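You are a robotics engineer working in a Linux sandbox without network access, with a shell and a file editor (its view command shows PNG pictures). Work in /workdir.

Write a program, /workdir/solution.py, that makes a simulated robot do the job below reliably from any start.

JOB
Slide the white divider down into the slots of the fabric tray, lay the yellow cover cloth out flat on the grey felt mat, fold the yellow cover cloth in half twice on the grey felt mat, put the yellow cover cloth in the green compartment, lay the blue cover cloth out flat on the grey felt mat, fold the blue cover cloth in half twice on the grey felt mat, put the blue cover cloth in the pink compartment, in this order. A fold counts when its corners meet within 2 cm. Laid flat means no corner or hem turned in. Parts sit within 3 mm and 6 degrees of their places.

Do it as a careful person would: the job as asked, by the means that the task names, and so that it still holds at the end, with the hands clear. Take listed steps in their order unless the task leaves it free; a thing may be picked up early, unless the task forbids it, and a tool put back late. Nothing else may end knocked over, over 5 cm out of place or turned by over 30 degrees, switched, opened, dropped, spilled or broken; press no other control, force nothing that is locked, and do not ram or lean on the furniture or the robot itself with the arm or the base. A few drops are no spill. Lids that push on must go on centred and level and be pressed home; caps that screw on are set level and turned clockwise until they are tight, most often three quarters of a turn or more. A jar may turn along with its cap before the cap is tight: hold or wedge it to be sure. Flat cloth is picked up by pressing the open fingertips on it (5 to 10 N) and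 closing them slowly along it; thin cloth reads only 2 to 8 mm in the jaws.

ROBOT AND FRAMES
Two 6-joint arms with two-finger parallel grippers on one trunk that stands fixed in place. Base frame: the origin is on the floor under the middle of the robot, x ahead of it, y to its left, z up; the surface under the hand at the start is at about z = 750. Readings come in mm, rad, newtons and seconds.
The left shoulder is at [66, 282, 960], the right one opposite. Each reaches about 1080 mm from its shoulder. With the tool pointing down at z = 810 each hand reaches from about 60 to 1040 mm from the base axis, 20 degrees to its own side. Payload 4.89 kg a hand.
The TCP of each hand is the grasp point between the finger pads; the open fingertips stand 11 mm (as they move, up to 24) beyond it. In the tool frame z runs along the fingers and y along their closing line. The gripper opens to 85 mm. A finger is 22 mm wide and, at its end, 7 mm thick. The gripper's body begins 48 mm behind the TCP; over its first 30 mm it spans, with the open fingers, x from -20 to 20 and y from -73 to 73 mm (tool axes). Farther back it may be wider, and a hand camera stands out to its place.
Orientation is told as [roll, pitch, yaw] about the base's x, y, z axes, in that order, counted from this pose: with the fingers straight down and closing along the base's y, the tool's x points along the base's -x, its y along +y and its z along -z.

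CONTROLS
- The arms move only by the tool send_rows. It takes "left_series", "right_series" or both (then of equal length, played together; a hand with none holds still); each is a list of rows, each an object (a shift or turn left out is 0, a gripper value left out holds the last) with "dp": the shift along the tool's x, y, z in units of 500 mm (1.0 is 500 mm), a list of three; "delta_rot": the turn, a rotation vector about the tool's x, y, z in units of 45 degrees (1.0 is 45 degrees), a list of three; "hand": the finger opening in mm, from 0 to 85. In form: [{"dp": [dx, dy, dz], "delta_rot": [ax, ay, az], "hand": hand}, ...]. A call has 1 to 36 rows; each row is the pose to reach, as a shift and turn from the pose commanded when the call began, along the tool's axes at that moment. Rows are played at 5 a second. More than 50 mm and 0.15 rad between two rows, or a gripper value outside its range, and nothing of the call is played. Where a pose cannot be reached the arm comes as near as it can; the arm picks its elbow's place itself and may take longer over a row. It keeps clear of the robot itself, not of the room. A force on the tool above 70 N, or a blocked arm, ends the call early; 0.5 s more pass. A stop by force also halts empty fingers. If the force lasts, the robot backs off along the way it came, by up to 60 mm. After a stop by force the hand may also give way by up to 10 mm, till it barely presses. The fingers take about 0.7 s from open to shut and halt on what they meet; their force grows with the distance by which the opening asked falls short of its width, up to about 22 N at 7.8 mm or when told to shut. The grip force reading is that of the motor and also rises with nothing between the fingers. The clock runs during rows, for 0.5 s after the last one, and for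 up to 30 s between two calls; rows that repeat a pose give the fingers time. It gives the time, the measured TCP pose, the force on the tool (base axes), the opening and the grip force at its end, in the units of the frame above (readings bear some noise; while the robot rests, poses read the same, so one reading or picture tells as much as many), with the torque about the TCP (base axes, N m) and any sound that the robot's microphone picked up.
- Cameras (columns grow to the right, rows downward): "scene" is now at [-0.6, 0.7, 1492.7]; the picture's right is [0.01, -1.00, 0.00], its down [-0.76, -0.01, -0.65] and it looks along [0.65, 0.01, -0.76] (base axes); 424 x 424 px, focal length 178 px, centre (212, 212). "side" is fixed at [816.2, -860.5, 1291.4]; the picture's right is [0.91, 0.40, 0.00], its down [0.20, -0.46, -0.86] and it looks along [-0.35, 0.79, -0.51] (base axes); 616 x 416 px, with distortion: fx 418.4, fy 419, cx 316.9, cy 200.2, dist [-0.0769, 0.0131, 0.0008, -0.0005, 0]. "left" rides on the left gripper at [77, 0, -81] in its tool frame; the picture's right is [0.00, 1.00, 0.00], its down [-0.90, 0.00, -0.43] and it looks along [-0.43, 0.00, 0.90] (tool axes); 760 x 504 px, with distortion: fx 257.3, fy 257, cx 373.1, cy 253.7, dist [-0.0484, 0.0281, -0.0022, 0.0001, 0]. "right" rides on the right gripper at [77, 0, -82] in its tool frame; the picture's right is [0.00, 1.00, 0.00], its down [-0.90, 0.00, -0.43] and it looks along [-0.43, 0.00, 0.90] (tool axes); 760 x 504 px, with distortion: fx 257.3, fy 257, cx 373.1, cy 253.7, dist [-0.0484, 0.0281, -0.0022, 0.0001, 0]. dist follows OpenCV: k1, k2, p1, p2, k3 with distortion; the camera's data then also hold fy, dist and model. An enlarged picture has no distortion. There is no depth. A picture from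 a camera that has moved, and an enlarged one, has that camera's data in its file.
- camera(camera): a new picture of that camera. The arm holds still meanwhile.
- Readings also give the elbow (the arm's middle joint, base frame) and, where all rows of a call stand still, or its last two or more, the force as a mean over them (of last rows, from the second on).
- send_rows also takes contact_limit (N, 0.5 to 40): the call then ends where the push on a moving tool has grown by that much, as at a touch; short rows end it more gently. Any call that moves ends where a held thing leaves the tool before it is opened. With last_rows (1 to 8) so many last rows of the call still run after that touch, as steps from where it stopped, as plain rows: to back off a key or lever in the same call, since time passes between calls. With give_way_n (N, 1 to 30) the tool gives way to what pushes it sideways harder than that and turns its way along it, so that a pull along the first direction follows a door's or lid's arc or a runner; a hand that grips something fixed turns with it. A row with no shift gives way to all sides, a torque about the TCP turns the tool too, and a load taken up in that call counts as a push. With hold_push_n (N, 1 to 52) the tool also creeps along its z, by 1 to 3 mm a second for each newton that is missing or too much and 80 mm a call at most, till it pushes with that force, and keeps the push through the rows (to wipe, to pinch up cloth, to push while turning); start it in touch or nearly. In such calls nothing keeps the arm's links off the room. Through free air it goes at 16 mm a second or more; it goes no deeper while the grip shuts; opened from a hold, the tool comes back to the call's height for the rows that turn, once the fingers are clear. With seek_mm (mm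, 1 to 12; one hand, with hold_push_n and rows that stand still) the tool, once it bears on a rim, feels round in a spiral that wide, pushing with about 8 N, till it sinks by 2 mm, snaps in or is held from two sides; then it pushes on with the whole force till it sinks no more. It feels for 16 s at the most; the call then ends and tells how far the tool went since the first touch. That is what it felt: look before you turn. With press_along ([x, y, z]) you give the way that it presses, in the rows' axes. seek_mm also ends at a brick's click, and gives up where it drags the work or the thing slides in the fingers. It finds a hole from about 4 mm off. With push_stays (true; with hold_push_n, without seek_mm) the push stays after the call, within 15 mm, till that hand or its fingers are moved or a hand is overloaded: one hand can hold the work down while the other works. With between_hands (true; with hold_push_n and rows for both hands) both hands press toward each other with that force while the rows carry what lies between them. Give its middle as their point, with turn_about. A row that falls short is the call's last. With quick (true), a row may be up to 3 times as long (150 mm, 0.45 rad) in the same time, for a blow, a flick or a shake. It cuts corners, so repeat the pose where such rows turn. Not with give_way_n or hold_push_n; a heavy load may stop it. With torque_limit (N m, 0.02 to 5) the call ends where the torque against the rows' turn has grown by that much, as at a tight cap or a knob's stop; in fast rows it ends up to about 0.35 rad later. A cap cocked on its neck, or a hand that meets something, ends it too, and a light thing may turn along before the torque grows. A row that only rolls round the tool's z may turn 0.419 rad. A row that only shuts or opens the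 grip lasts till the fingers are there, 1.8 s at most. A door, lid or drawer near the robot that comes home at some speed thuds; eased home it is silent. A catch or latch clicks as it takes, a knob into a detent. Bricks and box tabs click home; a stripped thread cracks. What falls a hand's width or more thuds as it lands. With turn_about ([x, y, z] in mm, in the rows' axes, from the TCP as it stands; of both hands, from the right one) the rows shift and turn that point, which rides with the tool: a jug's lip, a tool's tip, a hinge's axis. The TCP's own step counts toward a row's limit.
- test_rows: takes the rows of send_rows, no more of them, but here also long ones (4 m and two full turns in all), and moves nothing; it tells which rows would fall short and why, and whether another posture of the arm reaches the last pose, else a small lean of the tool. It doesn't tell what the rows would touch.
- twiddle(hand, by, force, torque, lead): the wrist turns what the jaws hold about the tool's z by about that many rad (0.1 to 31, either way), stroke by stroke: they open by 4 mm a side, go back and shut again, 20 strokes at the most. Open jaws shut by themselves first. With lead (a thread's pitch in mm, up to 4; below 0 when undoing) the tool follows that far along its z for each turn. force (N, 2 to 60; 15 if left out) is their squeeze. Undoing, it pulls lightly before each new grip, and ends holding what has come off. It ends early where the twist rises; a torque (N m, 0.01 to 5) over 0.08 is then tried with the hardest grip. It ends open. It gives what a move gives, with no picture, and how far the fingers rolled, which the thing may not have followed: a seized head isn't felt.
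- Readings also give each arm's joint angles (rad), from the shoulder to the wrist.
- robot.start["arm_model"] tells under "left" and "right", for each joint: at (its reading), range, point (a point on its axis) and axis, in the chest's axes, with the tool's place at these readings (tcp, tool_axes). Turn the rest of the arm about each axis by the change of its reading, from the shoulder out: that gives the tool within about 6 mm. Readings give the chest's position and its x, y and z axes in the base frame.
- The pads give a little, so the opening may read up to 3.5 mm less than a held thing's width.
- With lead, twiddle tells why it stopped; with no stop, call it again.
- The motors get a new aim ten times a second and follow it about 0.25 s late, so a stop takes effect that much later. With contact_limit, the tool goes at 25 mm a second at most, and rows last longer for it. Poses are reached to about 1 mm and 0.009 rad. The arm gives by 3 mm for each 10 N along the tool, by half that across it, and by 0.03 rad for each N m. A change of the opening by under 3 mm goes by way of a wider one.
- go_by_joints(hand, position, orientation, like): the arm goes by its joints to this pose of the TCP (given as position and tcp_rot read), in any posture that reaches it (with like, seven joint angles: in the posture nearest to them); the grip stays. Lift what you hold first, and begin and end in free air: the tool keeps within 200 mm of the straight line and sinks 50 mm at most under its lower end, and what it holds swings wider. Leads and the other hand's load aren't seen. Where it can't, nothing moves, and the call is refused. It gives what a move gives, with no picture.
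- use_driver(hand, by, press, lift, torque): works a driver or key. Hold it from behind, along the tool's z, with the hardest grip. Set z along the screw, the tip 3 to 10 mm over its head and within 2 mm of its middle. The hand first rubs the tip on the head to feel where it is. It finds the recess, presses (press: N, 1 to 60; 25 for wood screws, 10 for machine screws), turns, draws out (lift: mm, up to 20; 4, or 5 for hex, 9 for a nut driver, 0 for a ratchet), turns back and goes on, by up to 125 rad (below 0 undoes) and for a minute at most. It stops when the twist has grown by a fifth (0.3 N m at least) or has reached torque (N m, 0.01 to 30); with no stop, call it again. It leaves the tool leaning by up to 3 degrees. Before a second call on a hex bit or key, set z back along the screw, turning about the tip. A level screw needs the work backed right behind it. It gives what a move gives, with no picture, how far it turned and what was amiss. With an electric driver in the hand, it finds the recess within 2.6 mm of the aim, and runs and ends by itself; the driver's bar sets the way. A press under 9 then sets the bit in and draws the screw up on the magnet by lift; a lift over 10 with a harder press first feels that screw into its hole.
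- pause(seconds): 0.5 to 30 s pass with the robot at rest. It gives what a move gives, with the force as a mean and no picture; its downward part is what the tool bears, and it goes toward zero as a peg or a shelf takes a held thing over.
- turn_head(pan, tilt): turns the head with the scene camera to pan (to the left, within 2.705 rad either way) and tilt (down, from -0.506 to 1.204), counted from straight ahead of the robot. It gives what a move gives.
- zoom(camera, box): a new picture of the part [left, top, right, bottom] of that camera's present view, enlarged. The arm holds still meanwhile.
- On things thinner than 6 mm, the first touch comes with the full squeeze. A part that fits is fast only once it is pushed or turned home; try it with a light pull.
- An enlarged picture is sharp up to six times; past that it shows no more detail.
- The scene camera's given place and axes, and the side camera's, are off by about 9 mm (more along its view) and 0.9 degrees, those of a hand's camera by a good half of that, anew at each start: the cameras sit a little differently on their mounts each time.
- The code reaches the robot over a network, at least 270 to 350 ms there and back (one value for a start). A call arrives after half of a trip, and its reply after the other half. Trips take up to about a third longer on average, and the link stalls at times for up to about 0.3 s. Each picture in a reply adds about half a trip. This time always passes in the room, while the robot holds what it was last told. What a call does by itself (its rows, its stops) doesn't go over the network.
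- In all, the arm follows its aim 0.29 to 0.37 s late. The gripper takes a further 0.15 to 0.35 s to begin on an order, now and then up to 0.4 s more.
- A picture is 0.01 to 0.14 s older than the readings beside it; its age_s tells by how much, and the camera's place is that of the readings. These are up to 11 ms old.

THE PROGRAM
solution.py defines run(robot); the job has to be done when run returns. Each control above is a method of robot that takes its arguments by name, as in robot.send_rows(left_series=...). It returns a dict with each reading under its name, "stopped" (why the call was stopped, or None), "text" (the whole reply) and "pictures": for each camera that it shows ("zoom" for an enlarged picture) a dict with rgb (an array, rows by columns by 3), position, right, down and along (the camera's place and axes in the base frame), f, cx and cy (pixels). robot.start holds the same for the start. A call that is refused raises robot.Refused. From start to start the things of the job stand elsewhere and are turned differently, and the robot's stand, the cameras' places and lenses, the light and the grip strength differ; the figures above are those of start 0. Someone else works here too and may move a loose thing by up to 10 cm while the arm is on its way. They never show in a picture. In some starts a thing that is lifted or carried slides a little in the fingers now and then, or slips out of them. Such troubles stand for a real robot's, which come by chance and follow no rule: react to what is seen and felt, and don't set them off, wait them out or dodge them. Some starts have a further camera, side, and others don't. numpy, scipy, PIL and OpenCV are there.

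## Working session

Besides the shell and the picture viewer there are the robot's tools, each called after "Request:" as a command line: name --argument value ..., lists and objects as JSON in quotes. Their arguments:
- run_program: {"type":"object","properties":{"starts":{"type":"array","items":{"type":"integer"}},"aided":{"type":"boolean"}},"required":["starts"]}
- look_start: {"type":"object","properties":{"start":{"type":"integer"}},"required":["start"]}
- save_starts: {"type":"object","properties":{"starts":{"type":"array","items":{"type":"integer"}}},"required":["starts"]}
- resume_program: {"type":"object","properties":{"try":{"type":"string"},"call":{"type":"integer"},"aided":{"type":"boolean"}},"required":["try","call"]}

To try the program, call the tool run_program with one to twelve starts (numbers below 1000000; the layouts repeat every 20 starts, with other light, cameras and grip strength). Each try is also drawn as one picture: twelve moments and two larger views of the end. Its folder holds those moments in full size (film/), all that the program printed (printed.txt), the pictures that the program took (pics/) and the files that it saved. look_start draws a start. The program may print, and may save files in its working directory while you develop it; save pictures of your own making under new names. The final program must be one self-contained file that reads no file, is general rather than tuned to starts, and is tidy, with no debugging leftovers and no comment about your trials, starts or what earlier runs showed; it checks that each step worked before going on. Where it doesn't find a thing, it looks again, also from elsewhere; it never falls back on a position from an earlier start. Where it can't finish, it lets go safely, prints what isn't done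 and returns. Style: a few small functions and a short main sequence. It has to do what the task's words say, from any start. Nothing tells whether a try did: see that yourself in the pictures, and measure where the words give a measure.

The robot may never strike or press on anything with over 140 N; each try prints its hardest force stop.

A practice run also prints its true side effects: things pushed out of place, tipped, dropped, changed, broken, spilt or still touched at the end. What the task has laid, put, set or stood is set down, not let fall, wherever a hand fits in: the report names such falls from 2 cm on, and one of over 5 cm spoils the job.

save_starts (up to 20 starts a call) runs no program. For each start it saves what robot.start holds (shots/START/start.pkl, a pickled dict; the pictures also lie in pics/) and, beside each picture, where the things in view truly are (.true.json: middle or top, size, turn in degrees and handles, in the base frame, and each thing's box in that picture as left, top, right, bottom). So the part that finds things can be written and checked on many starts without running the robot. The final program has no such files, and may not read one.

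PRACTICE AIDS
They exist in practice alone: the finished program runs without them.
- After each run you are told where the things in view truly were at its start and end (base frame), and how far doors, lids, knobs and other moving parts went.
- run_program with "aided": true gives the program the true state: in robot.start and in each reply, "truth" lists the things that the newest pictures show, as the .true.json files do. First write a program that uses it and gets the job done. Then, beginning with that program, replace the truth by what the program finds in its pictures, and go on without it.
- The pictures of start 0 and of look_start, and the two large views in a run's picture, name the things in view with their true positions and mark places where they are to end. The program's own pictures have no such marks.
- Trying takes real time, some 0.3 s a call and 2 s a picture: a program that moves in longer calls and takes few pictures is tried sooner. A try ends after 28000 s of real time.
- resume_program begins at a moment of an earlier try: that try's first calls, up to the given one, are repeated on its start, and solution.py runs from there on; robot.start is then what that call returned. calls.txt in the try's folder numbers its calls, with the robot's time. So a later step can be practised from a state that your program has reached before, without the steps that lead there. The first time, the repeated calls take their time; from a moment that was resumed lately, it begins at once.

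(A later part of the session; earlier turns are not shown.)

View /workdir/dev/m.png

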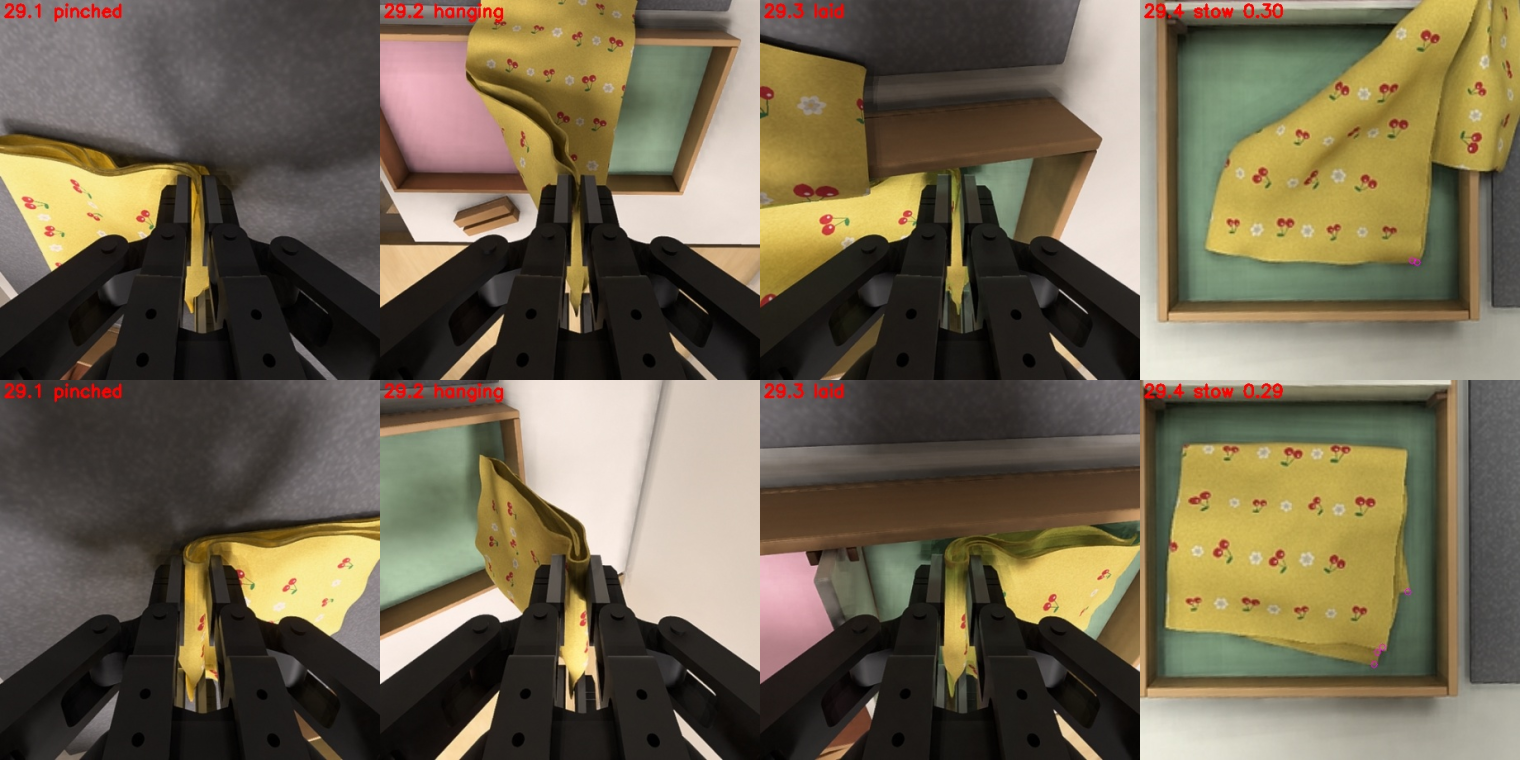

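```bash
cd /workdir; ls . dev src; wc -l src/*.py; cat src/10_base.py
```

```text
.:
__pycache__
dev
old
pics
runs
shots
solution.py
src
start0

dev:
all.py
all_left.png
all_right.png
brief.py
build.sh
c0.py
c1.py
c2.py
c3.py
col2.py
corners.py
d1.py
data.py
e4.py
e5.py
e6.py
e7.py
e8.py
exp.py
exp2.py
exp3.py
f1.py
f2.py
f3.py
g1.py
g2.py
g3.py
g4.py
g5.py
g6.py
g7.py
grips.py
h0.py
h1.py
h2.py
h3.py
h4.py
hooks.py
ik.py
ik2.py
ik3.py
last.sh
lib.py
lib0.py
lib3.py
logs.sh
m.png
m1.png
m2.py
mock.py
mont.py
p.py
pick.py
reach.py
restore.py
sheet.py
st.py
st2.py
strips.py
t.sh
t_cal.py
t_col.py
t_off.py
t_tray.py
te.py
tips.py
u1.py
u2.py
u3.py
u4.py

src:
10_base.py
20_vision.py
30_divider.py
40_cloth.py
50_fold.py
60_main.py
  272 src/10_base.py
  250 src/20_vision.py
  130 src/30_divider.py
  359 src/40_cloth.py
  182 src/50_fold.py
   31 src/60_main.py
 1224 total
"""Fit the divider, then flatten, fold and stow the two cover cloths (mm, degrees, newtons)."""
import itertools
import re
from collections import namedtuple
from contextlib import suppress

import cv2
import numpy as np
from scipy.ndimage import binary_fill_holes, binary_opening, gaussian_filter1d, minimum_filter1d
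from scipy.optimize import least_squares
from scipy.spatial.transform import Rotation

HANDS = ("left", "right")
OUTWARD = {"left": 1.0, "right": -1.0}
FINGERS_DOWN = np.diag([-1.0, 1.0, -1.0])
CAMERA_IN_TOOL = np.array([77.0, 0.0, -82.0])
CAMERA_PITCH = 25.5
YAW_LIMIT = 140.0
UP = np.array([0.0, 0.0, 1.0])


class Failed(Exception):
    """A step of the job could not be completed."""


class Mishap(Exception):
    """A move was blocked or a grip did not hold; what was being done has to be begun again."""


# ---------------------------------------------------------------- geometry

def xyz(xy, z):
    return np.array([xy[0], xy[1], z], float)


def unit(v):
    return np.asarray(v, float) / np.linalg.norm(v)


def distance(a, b):
    return np.linalg.norm(np.subtract(a, b), axis=-1)


def heading(degrees):
    return np.array([np.cos(np.radians(degrees)), np.sin(np.radians(degrees))])


def bearing(v):
    return np.degrees(np.arctan2(v[1], v[0]))


def across(v):
    return np.array([-v[1], v[0]])


def wrap(angle, period=360.0, around=0.0):
    return (angle - around + period / 2) % period - period / 2 + around


def aim(yaw=0.0, pitch=0.0):
    """Tool angles; the fingers close along the bearing yaw + 90, the camera stands toward yaw + 180."""
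    return np.array([0.0, pitch, yaw])


def tool_axes(angles):
    return Rotation.from_euler("xyz", angles, degrees=True).as_matrix() @ FINGERS_DOWN


class Pose(namedtuple("Pose", "pos angles grip", defaults=(None, None, None))):
    """A place of the TCP, tool angles and finger opening; what is None stays as it is."""

    def shifted(self, by):
        return self._replace(pos=self.pos + by)


def tip_reach(opening):
    """How far the fingertips stand beyond the TCP."""
    return float(np.interp(opening, [0, 10, 25, 40, 60, 85], [24.2, 24.4, 23.8, 22.4, 18.7, 10.7]))


def tips_at(xy, z, angles, opening=0.0):
    """The pose that brings the middle of the fingertips to a point."""
    return Pose(xyz(xy, z) - tip_reach(opening) * tool_axes(angles)[:, 2], angles, opening)


def fingertips(pose):
    return pose.pos + tip_reach(pose.grip) * tool_axes(pose.angles)[:, 2]


def raised(poses, by):
    return {hand: pose.shifted(by * UP) for hand, pose in poses.items()}


def parked(hand):
    return Pose(np.array([580.0, OUTWARD[hand] * 340, 1020.0]), aim())


def hand_for(xy):
    return "left" if xy[1] > 0 else "right"


def other(hand):
    return HANDS[hand == "left"]


def eased(rows):
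    """Shares of a move after each row, starting and ending slowly; no step exceeds 1 / rows."""
    ramp = int(min(3, rows / 2))
    count = max(1, int(np.ceil(rows)) + ramp)
    steps = np.minimum(np.minimum(np.arange(1, count + 1), np.arange(count, 0, -1)), ramp + 1)
    return np.cumsum(steps) / steps.sum()


# ---------------------------------------------------------------- arms

class Arms:
    """Moves the hands to poses in the base frame and keeps the newest readings."""

    def __init__(self, robot):
        self.robot = robot
        self.readings = robot.start
        self.commanded = {hand: self.pose(hand) for hand in HANDS}

    def pose(self, hand):
        return Pose(np.array(self.readings[hand + "_position"], float), np.degrees(self.readings[hand + "_tcp_rot"]))

    def opening(self, hand):
        return self.readings[hand + "_grip_width"]

    def holds(self, hand):
        return 0.5 < self.opening(hand) < 16

    def row(self, hand, pose):
        now = self.commanded[hand]
        axes = tool_axes(now.angles)
        turn = Rotation.from_matrix(axes.T @ tool_axes(pose.angles)).as_rotvec()
        row = {"dp": (axes.T @ (pose.pos - now.pos) / 500).tolist(), "delta_rot": (turn / (np.pi / 4)).tolist()}
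        return row if pose.grip is None else {**row, "hand": float(pose.grip)}

    def send(self, paths, options):
        """One call of rows; gives the reason if it ended early or far from its goal."""
        series = {hand + "_series": [self.row(hand, pose) for pose in path] for hand, path in paths.items()}
        try:
            self.readings = self.robot.send_rows(**series, **options)
        except self.robot.Refused as refusal:
            raise Mishap(str(refusal)) from refusal
        stop = self.readings["stopped"]
        for hand, path in paths.items():
            reached = self.pose(hand)
            gap = max(distance(reached.pos, path[-1].pos), 2 * distance(reached.angles, path[-1].angles))
            if gap > 15 and "out of reach" in self.readings["text"]:
                stop = stop or "a pose was out of reach"
            self.commanded[hand] = reached if stop or gap > 4 or "hold_push_n" in options else path[-1]
        return stop

    def play(self, paths, **options):
        """Plays one pose a row for each hand; tells if what the fingers felt ended it early."""
        length = max(len(path) for path in paths.values())
        paths = {hand: path + path[-1:] * (length - len(path)) for hand, path in paths.items()}
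        carrying = [hand for hand, path in paths.items() if self.holds(hand) and not any(pose.grip for pose in path)]
        for first in range(0, length, 36):
            stop = self.send({hand: path[first:first + 36] for hand, path in paths.items()}, options)
            if not all(map(self.holds, carrying)):
                raise Mishap("a grip was lost")
            if stop and "left the tool" in stop and "hold_push_n" not in options:
                row = re.search(r"row (\d+)", stop)
                return self.play_on(paths, min(first + (int(row.group(1)) if row else 36), length - 1), options)
            if stop and ("left the tool" in stop or "contact_limit" in options):
                return True
            if stop:
                raise Mishap(stop)
        return False

    def play_on(self, paths, row, options):
        """Leads from where the hands are into the paths at that row, and plays the rest."""
        lead = self.plan({hand: path[row] for hand, path in paths.items()})
        return self.play({hand: lead[hand] + path[row + 1:] for hand, path in paths.items()}, **options)

    def can_reach(self, *stages):
        stages = ({hand: parked(hand) for hand in stages[0]},) + stages
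        series = {hand + "_series": [self.row(hand, stage[hand]) for stage in stages] for hand in stages[0]}
        return "fall short" not in self.robot.test_rows(**series)["text"]

    def plan(self, *stages, speed=200.0):
        """Eased straight moves; a stage gives each moving hand its next pose."""
        now = {hand: self.commanded[hand] for stage in stages for hand in stage}
        paths = {hand: [] for hand in now}
        for stage in stages:
            goals = {hand: stage.get(hand, Pose()) for hand in now}
            shifts = {h: 0 * UP if g.pos is None else g.pos - now[h].pos for h, g in goals.items()}
            turns = {h: 0 * UP if g.angles is None else g.angles - now[h].angles for h, g in goals.items()}
            rows = max(max(np.linalg.norm(shifts[h]) / (speed / 5), np.linalg.norm(turns[h]) / 8) for h in now)
            for hand, (pos, angles, _) in now.items():
                paths[hand] += [Pose(pos + t * shifts[hand], angles + t * turns[hand], goals[hand].grip)
                                for t in eased(rows)]
            now = {hand: path[-1] for hand, path in paths.items()}
        return paths

    def move(self, *stages, speed=200.0, rest=0, **options):
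        paths = self.plan(*stages, speed=speed)
        return self.play({hand: path + path[-1:] * rest for hand, path in paths.items()}, **options)

    def follow(self, rows, **options):
        """Plays rows that each give the moving hands their poses, and dwells on the last."""
        return self.play({hand: [row[hand] for row in rows + rows[-1:]] for hand in rows[0]}, **options)

    def move_exactly(self, poses, within=0.8):
        """Moves there and takes out what the readings show to be left over."""
        for _ in range(4):
            self.move(poses, speed=150)
            reached = {hand: self.pose(hand) for hand in poses}
            if all(distance(reached[hand].pos, pose.pos) < within
                   and distance(reached[hand].angles, pose.angles) < within for hand, pose in poses.items()):
                return
            self.commanded.update(reached)

    def let_go(self, hands, opening=30.0, rise=80.0):
        """Opens the fingers and draws them back and up."""
        self.move({hand: Pose(grip=opening) for hand in hands}, rest=3)
        clear = {hand: Pose(self.commanded[hand].pos - 30 * tool_axes(self.commanded[hand].angles)[:, 2])
                 for hand in hands}
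        self.move(clear, raised(clear, rise - 30), speed=120)

    def park(self):
        self.move({hand: parked(hand) for hand in HANDS})


# ---------------------------------------------------------------- cameras

class View:
    """A picture with its camera; mount holds the camera's shift and turn from its reported place."""

    def __init__(self, picture, mount=np.zeros(6), gains=np.ones(3)):
        self.rgb, self.gains = np.asarray(picture["rgb"]), np.float32(gains)
        axes = np.array([picture["right"], picture["down"], picture["along"]], float)
        self.pos = np.asarray(picture["position"], float) + axes.T @ mount[:3]
        self.axes = Rotation.from_rotvec(mount[3:]).as_matrix() @ axes
        self.focal = np.array([picture["f"], picture.get("fy", picture["f"])])
        self.centre = np.array([picture["cx"], picture["cy"]]) - 0.5
        self.dist = np.asarray(picture.get("dist", np.zeros(5)), float)

    def pixels(self, points):
        local = (np.asarray(points, float) - self.pos) @ self.axes.T
        depth = np.maximum(local[..., 2], 1e-3)
        x, y = np.clip(local[..., 0] / depth, -3, 3), np.clip(local[..., 1] / depth, -3, 3)
        k1, k2, p1, p2, k3 = self.dist
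        r2 = x * x + y * y
        radial = 1 + r2 * (k1 + r2 * (k2 + r2 * k3))
        bent = np.stack([x * radial + 2 * p1 * x * y + p2 * (r2 + 2 * x * x),
                         y * radial + 2 * p2 * x * y + p1 * (r2 + 2 * y * y)], -1)
        return bent * self.focal + self.centre

    def on_plane(self, pixels, z):
        bent = (np.asarray(pixels, float).reshape(-1, 1, 2) - self.centre) / self.focal
        straight = cv2.undistortPoints(bent, np.eye(3), self.dist).reshape(-1, 2)
        rays = np.c_[straight, np.ones(len(straight))] @ self.axes
        return self.pos[:2] + rays[:, :2] * ((z - self.pos[2]) / rays[:, 2:])

    def shows(self, places, z):
        at = self.pixels(np.c_[places, np.full(len(places), z)])
        return bool(np.all((at > 4) & (at < np.array(self.rgb.shape[1::-1]) - 5)))

    def colours(self, points):
        """The colours seen at a grid of points; black where they lie outside the picture."""
        at = self.pixels(points).astype(np.float32)
        return cv2.remap(self.rgb.astype(np.float32), at[..., 0], at[..., 1], cv2.INTER_LINEAR) * self.gains


def camera_over(xy, z, yaw=0.0, tilt=0.0, grip=None):
    """The tool pose whose camera, at height z over xy, looks down, tilted by that much."""
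    angles = aim(yaw, CAMERA_PITCH + tilt)
    return Pose(xyz(xy, z) - tool_axes(angles) @ CAMERA_IN_TOOL, angles, grip)
```

```bash
cd /workdir; cat src/20_vision.py src/30_divider.py
```

```text
Colour = namedtuple("Colour", "hue spread palest deepest")


class Plan:
    """A picture resampled onto the level plane z, in hue (degrees), saturation and brightness."""

    def __init__(self, view, box, step=1.0):
        self.box, self.step = box, step
        rows, columns = (np.arange(-side / 2, side / 2 + step / 2, step) for side in box.size)
        self.grid = box.point(np.stack(np.meshgrid(rows, columns, indexing="ij"), -1))
        self.rgb = view.colours(np.dstack([self.grid, np.full(self.grid.shape[:2], box.z)]))
        self.hue, self.sat, self.val = cv2.split(cv2.cvtColor(self.rgb / 255, cv2.COLOR_RGB2HSV))

    def mask(self, colour):
        palest = colour.palest * np.interp(self.val, [0.85, 0.95], [1, 0.6])
        return ((np.abs(wrap(self.hue - colour.hue)) < colour.spread) & (self.val > 0.06)
                & (self.sat > palest) & (self.sat < colour.deepest))

    def outlines(self, mask, closing=0.0, opening=0.0):
        """The outlines of a mask's patches in the base frame, anticlockwise, the largest first."""
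        mask = mask.astype(np.uint8)
        for operation, size in ((cv2.MORPH_CLOSE, closing), (cv2.MORPH_OPEN, opening)):
            cells = int(size / self.step) | 1
            mask = cv2.morphologyEx(mask, operation, cv2.getStructuringElement(cv2.MORPH_ELLIPSE, (cells, cells)))
        contours, _ = cv2.findContours(mask, cv2.RETR_EXTERNAL, cv2.CHAIN_APPROX_NONE)
        found = [self.grid[contour[:, 0, 1], contour[:, 0, 0]] for contour in contours if len(contour) > 20]
        return sorted((o if area(o) > 0 else o[::-1] for o in found), key=area, reverse=True)


class Box(namedtuple("Box", "centre size yaw z")):
    """A level rectangle; its first side lies along the bearing yaw."""

    @classmethod
    def around(cls, points, z):
        centre, size, yaw = cv2.minAreaRect(np.asarray(points, np.float32))
        if size[0] < size[1]:
            size, yaw = size[::-1], yaw + 90
        return cls(np.array(centre), np.array(size), wrap(yaw, 180), z)

    @property
    def axes(self):
        return np.array([heading(self.yaw), heading(self.yaw + 90)])

    @property
    def corners(self):
        return self.point(np.array([[1, 1], [-1, 1], [-1, -1], [1, -1]]) * self.size / 2)

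    def point(self, local):
        return self.centre + np.asarray(local, float) @ self.axes

    def local(self, points):
        return (np.asarray(points, float) - self.centre) @ self.axes.T

    def outside(self, points):
        """How far points lie outside the nearest side (negative inside)."""
        return np.max(np.abs(self.local(points)) - np.asarray(self.size) / 2, axis=-1)

    def sized(self, *size):
        return self._replace(size=np.array(size, float))

    def facing(self, yaw):
        """The same rectangle, with that side first which lies nearest to the bearing."""
        quarters = round((yaw - self.yaw) / 90)
        return self._replace(yaw=self.yaw + 90 * quarters, size=np.roll(self.size, quarters))


def square(centre, side, z):
    return Box(np.asarray(centre, float), np.array([side, side], float), 0.0, z)


TABLE = Box(np.array([650.0, 0.0]), np.array([800.0, 1400.0]), 0.0, 750.0)
MAT_SIZE = np.array([380.0, 380.0])


def area(outline):
    x, y = np.transpose(outline)
    return (x @ np.roll(y, -1) - y @ np.roll(x, -1)) / 2


def best_box(plan, masks, size, closing=0.0, tolerance=0.15):
    """The rectangle round the patch that is most like one of that size, or None."""
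    best, least = None, tolerance
    for mask in masks:
        for outline in plan.outlines(mask, closing, opening=6)[:6]:
            box = Box.around(outline, plan.box.z)
            misfit = max(np.abs(box.size / size - 1).max(), 0.5 * abs(area(outline) / np.prod(size) - 1))
            if misfit < least:
                best, least = outline, misfit
    return None if best is None else fit_box(best, plan.box.z)


def fit_box(outline, z):
    """The rectangle along which most of the outline runs."""
    def misfit(p):
        return Box(p[:2], p[2:4], p[4], z).outside(outline[::3])
    box = Box.around(outline, z)
    p = least_squares(misfit, np.r_[box.centre, box.size, box.yaw], loss="cauchy", f_scale=2.0).x
    return Box(p[:2], p[2:4], p[4], z)


def steps_along(view, starts, outward, z, reach, shade):
    """Where shade(colours) rises most steeply on lines through starts; also by how much."""
    offsets = np.arange(-reach, reach + 0.1, 0.25)
    lines = starts[:, None] + offsets[:, None] * outward
    colours = view.colours(np.dstack([lines, np.full(lines.shape[:2], z)]))
    slope = gaussian_filter1d(shade(colours), 4.0, axis=1, order=1, mode="nearest")
    peak = np.maximum(slope - 0.6 * slope.max(1, keepdims=True), 0)
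    peak *= np.abs(offsets - offsets[slope.argmax(1)][:, None]) < 3
    seen = (colours.sum(2).min(1) > 0) & (peak.sum(1) > 0)
    found = starts + (peak @ offsets / np.maximum(peak.sum(1), 1e-9))[:, None] * outward
    return found[seen], slope.max(1)[seen]


# ---------------------------------------------------------------- the mat and the cameras' mounts

def find_mat(view):
    plan = Plan(view, TABLE, step=4.0)
    smooth = cv2.GaussianBlur(plan.val, (0, 0), 1.0)
    masks = ((smooth < level) & (smooth > 0.4 * level) & (plan.sat < 0.3) for level in np.arange(0.2, 0.8, 0.04))
    mat = best_box(plan, masks, MAT_SIZE)
    return mat and mat.facing(0)


def first_change(rgb):
    smooth = gaussian_filter1d(rgb, 4.0, axis=1)
    change = np.abs(smooth / (smooth[:, :16].mean(1, keepdims=True) + 1) - 1).max(2)
    return np.maximum.accumulate(np.clip(change, 0.12, 0.4), axis=1)


def brightening(rgb):
    return rgb.min(2) / (rgb.min(2)[:, :8].mean(1, keepdims=True) + 1)


def mat_edge_pixels(view, mat, reach, shade):
    pixels = []
    for side in range(4):
        outward = heading(mat.yaw + 90 * side)
        starts = mat.centre + outward * mat.size[side % 2] / 2 + np.outer(np.linspace(-170, 170, 35), across(outward))
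        points, rise = steps_along(view, starts, outward, mat.z, reach, shade)
        pixels += list(view.pixels(np.c_[points, np.full(len(points), mat.z)])[rise > 0.012])
    return np.reshape(pixels, (-1, 2))


def fit_mount(pictures, mat):
    """The camera's mount and the mat's place that make the mat's edges agree in all pictures."""
    def unpack(p):
        return p[:6], Box(p[6:8], MAT_SIZE, p[8], p[9])

    def misfit(p, edges):
        mount, box = unpack(p)
        gaps = [box.outside(View(picture, mount).on_plane(pixels, box.z))
                for picture, pixels in zip(pictures, edges) if len(pixels)]
        priors = np.r_[mount[:3] / 30, mount[3:] / 0.06, (box.z - TABLE.z) / 30]
        return np.concatenate(gaps + [np.repeat(priors, 12) / 3])

    p = np.r_[np.zeros(6), mat.centre, mat.yaw, mat.z]
    for reach, shade, scale in ((45, first_change, 8.0), (16, first_change, 3.0),
                                (10, brightening, 1.0), (4, brightening, 0.4)):
        mount, mat = unpack(p)
        edges = [mat_edge_pixels(View(picture, mount), mat, reach, shade) for picture in pictures]
        p = least_squares(misfit, p, args=(edges,), loss="cauchy", f_scale=scale, x_scale="jac").x
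    return unpack(p)


def grey_gains(view, mat):
    """The factors on red, green and blue that make the felt look grey."""
    grey = np.median(Plan(view, mat.sized(300, 300), step=4.0).rgb.reshape(-1, 3), axis=0)
    return grey.mean() / grey


class Eyes:
    """The cameras, with their mounts and colour casts measured on the grey mat."""

    def __init__(self, arms):
        self.arms, self.robot = arms, arms.robot
        self.mounts = {camera: np.zeros(6) for camera in (*HANDS, "scene")}
        self.gains = {camera: np.ones(3) for camera in self.mounts}
        self.scene = View(self.robot.start["pictures"]["scene"])
        self.mat = find_mat(self.scene) or self.search(find_mat, "grey mat", TABLE.centre)
        for hand in HANDS:
            self.calibrate(hand)
        self.gains["scene"] = grey_gains(self.scene, self.mat)

    def bring(self, hand, pose):
        """Takes a hand's camera to a pose, by way of the parking places if the straight way is barred."""
        for _ in range(2):
            try:
                self.arms.move({hand: pose, other(hand): parked(other(hand))}, rest=2)
                return
            except Mishap:
                self.arms.park()

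    def picture_from(self, hand, pose):
        self.bring(hand, pose)
        return self.robot.camera(camera=hand)["pictures"][hand]

    def calibrate(self, hand):
        side, pictures = OUTWARD[hand], []
        for yaw, tilt, z in ((-80 * side, -20, 1040), (0, -25, 1020), (0, -10, 1100),
                             (80 * side, 15, 1040), (90 * side, -16, 1160)):
            xy = self.mat.centre + heading(yaw) * (np.tan(np.radians(tilt)) * (z - TABLE.z) + 30)
            pictures.append(self.picture_from(hand, camera_over(xy, z, yaw, tilt, grip=0)))
        self.mounts[hand], self.mat = fit_mount(pictures, self.mat)
        self.gains[hand] = grey_gains(View(pictures[-1], self.mounts[hand]), self.mat)

    def zoom(self, camera, box):
        picture = self.robot.zoom(camera=camera, box=box)["pictures"]["zoom"]
        return View(picture, self.mounts[camera], self.gains[camera])

    def wide(self, camera):
        return View(self.robot.camera(camera=camera)["pictures"][camera], self.mounts[camera], self.gains[camera])

    def from_head(self, region):
        """An enlarged picture of a region of the table, taken by the head."""
        at = self.scene.pixels(np.c_[region.corners, np.full(4, region.z)])
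        return self.zoom("scene", np.r_[at.min(0), at.max(0) + 1].astype(int).tolist())

    def look(self, xy, half=230.0):
        """An enlarged picture from straight above xy that shows that far to each side."""
        hand = hand_for(np.subtract(xy, [0, 40]))
        height = float(np.clip(1.95 * half, 220, 450))
        self.bring(hand, camera_over(xy, TABLE.z + height, 90 * OUTWARD[hand], -16, grip=85))
        return self.zoom(hand, [150, 15, 596, 305])

    def sightings(self, finder, near):
        """What the finder makes of wide pictures of the table, from the nearest place first and then from others."""
        for y in 2 * sorted((-470, -300, 0, 300, 470), key=lambda y: abs(y - near[1])):
            xy = TABLE.centre + [0, y]
            hand = hand_for(xy)
            picture = self.picture_from(hand, camera_over(xy, 1150, 90 * OUTWARD[hand], -10, grip=85))
            found = finder(View(picture, self.mounts[hand], self.gains[hand]))
            if found is not None:
                yield found

    def search(self, finder, name, near):
        for found in self.sightings(finder, near):
            return found
        raise Failed(f"the {name} was not found")

    def measure(self, name, roughly, finely, half, near, known=None):
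        """A thing's box as seen from straight above; it is searched for whenever it is not where expected."""
        for guess in itertools.chain([known] if known else [], self.sightings(roughly, near)):
            for wider in (0, 0, 30):
                found = finely(self.look(guess.centre, half + wider), guess.centre)
                if found and distance(found.centre, guess.centre) < 18:
                    return found
                guess = found or guess
        raise Failed(f"the {name} was not found")


# ---------------------------------------------------------------- the tray and the divider

FLOOR_COLOURS = {"green": Colour(125, 45, 0.07, 0.6), "pink": Colour(338, 27, 0.07, 0.6)}
WOOD = Colour(29, 13, 0.27, 0.8)
FLOOR_SIZE = np.array([174.0, 171.0])
FLOOR_PLACES = {"green": 89.5, "pink": -89.5}
FLOOR_Z = TABLE.z + 7
TRAY_SIZE = np.array([364.0, 188.0])
STAND_SIZE = np.array([90.0, 40.0])
STAND_Z = TABLE.z + 20
DIVIDER_LENGTH = 174.0
DIVIDER_TOP = TABLE.z + 52
GRIP_ABOVE_TOP = 4.0
DIVIDER_GRIP_Z = DIVIDER_TOP + GRIP_ABOVE_TOP


def floor_of(tray, compartment):
    return Box(tray.point([FLOOR_PLACES[compartment], 0]), FLOOR_SIZE, tray.yaw, FLOOR_Z)


def tray_in(view, region, step, tolerance, known):
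    """The tray by its two floors; one will do if it is known which way round the tray stands."""
    plan = Plan(view, region._replace(z=FLOOR_Z), step)
    floors = {name: floor for name, colour in FLOOR_COLOURS.items()
              if (floor := best_box(plan, [plan.mask(colour)], FLOOR_SIZE, 5, tolerance))}
    if len(floors) < (1 if known else 2):
        return None
    first, *second = floors.values()
    yaw = bearing(first.centre - second[0].centre) if second else first.facing(known.yaw).yaw
    centre = np.mean([floor.centre - FLOOR_PLACES[name] * heading(yaw) for name, floor in floors.items()], axis=0)
    return Box(centre, TRAY_SIZE, yaw, FLOOR_Z)


def find_tray(eyes, known=None):
    """The tray, looked for first where it was last seen or else to the right of the mat."""
    return eyes.measure("tray", lambda view: tray_in(view, TABLE, 2.0, 0.25, known),
                        lambda view, near: tray_in(view, square(near, 480, FLOOR_Z), 0.7, 0.05, known),
                        140, eyes.mat.point([0, -300]), known)


def stand_in(view, tray, region, step, tolerance):
    """The patch of wood, with bare table or the tray all round it, that is most like the stand."""
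    plan = Plan(view, region._replace(z=STAND_Z), step)
    at_tray = tray.outside(plan.grid) < 10
    bare = binary_opening((plan.sat < WOOD.palest) & (plan.val > 0.2), iterations=2)
    wood = plan.mask(WOOD) & (plan.val > 0.18) & ~at_tray & binary_fill_holes(bare | at_tray)
    stand = best_box(plan, [wood], STAND_SIZE - [0, 8], 13, tolerance=0.7)
    return stand if stand and distance(stand.size, STAND_SIZE) < tolerance else None


def find_stand(eyes, tray):
    """The stand in which the divider waits."""
    return eyes.measure("divider's stand", lambda view: stand_in(view, tray, TABLE, 2.0, np.inf),
                        lambda view, near: stand_in(view, tray, square(near, 300, STAND_Z), 0.5, 4.0),
                        110, tray.centre + 160 * unit(tray.centre - eyes.mat.centre))


def take_divider(arms, eyes, hand, tray):
    for _ in range(4):
        stand = find_stand(eyes, tray)
        grasp = Pose(xyz(stand.centre, DIVIDER_GRIP_Z), aim(wrap(stand.yaw, 180)), 40)
        arms.move_exactly({hand: grasp.shifted(35 * UP)})
        with suppress(Mishap):
            if not arms.move({hand: grasp}, speed=25, contact_limit=5):
                arms.move({hand: Pose(grip=0)}, rest=3)
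                arms.move({hand: Pose(grasp.pos + 50 * UP)}, speed=80)
                if arms.holds(hand):
                    return
        arms.let_go([hand], 40)
    raise Failed("the divider could not be picked up")


def held_offset(arms, eyes, hand, slot):
    """How far the held divider's middle is from the fingers, seen by its end against the dark mat."""
    end_way = -heading(slot.angles[2])
    spot = eyes.mat.point(np.clip(eyes.mat.local(slot.pos[:2]), -MAT_SIZE / 2 + 30, MAT_SIZE / 2 - 30))
    arms.move({hand: Pose(xyz(spot - end_way * DIVIDER_LENGTH / 2, slot.pos[2] + 50), slot.angles)}, speed=150, rest=2)
    view, tcp = eyes.zoom(hand, [223, 0, 523, 200]), arms.pose(hand).pos
    starts, z = tcp[:2] + end_way * DIVIDER_LENGTH / 2 + np.outer([-1, 0, 1], across(end_way)), tcp[2] - GRIP_ABOVE_TOP
    reach = max((reach for reach in range(4, 17) if view.shows(starts + reach * end_way, z)), default=3)
    ends, drops = steps_along(view, starts, end_way, z, reach, lambda rgb: -brightening(rgb))
    if not arms.holds(hand) or not len(ends) or np.median(drops) < 0.008:
        raise Failed("the divider is no longer in the hand")
    return end_way * np.median((ends - starts.mean(0)) @ end_way)


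def slide_in(arms, hand, slot):
    """Lowers the divider at the slot, then round about it, until it goes all the way down."""
    along = heading(slot.angles[2])
    for lengthwise, sideways in ((0, 0), (2, 0), (-2, 0), (0, 2.5), (0, -2.5), (4, 0), (-4, 0)):
        pose = slot.shifted(xyz(lengthwise * along + sideways * across(along), 0))
        arms.move_exactly({hand: pose.shifted(42 * UP)})
        arms.move({hand: pose.shifted(-4 * UP)}, speed=20, contact_limit=5)
        if arms.pose(hand).pos[2] < slot.pos[2] + 15:
            return True
        arms.move({hand: Pose(xyz(arms.commanded[hand].pos, slot.pos[2] + 46))}, speed=50)
    return False


def divider_is_home(arms, hand, slot):
    """Feels for the divider's top edge with the shut fingertips."""
    top = tips_at(slot.pos[:2], DIVIDER_TOP, slot.angles)
    arms.move({hand: top.shifted(35 * UP)}, rest=2)
    arms.move({hand: top.shifted(10 * UP)}, speed=60)
    touched = arms.move({hand: top.shifted(-6 * UP)}, speed=12, contact_limit=5)
    height = arms.pose(hand).pos[2] - top.pos[2]
    arms.move({hand: top.shifted(70 * UP)})
    return touched and abs(height) < 3


def slot_of(tray, mat):
    """The pose of the hand that holds the divider at home in the tray."""
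    return Pose(xyz(tray.centre, DIVIDER_GRIP_Z), aim(wrap(tray.yaw + 90, 180, bearing(tray.centre - mat.centre))))


def fit_divider(arms, eyes):
    """Slides the divider into its slots; gives the tray."""
    tray = find_tray(eyes)
    hand, slot = hand_for(tray.centre), slot_of(tray, eyes.mat)
    take_divider(arms, eyes, hand, tray)
    for _ in range(3):
        if slide_in(arms, hand, slot.shifted(-xyz(held_offset(arms, eyes, hand, slot), 0))):
            arms.let_go([hand])
            tray = find_tray(eyes, tray)
            if divider_is_home(arms, hand, slot_of(tray, eyes.mat)):
                return tray
            break
    raise Failed("the divider did not go down into the slots")
```

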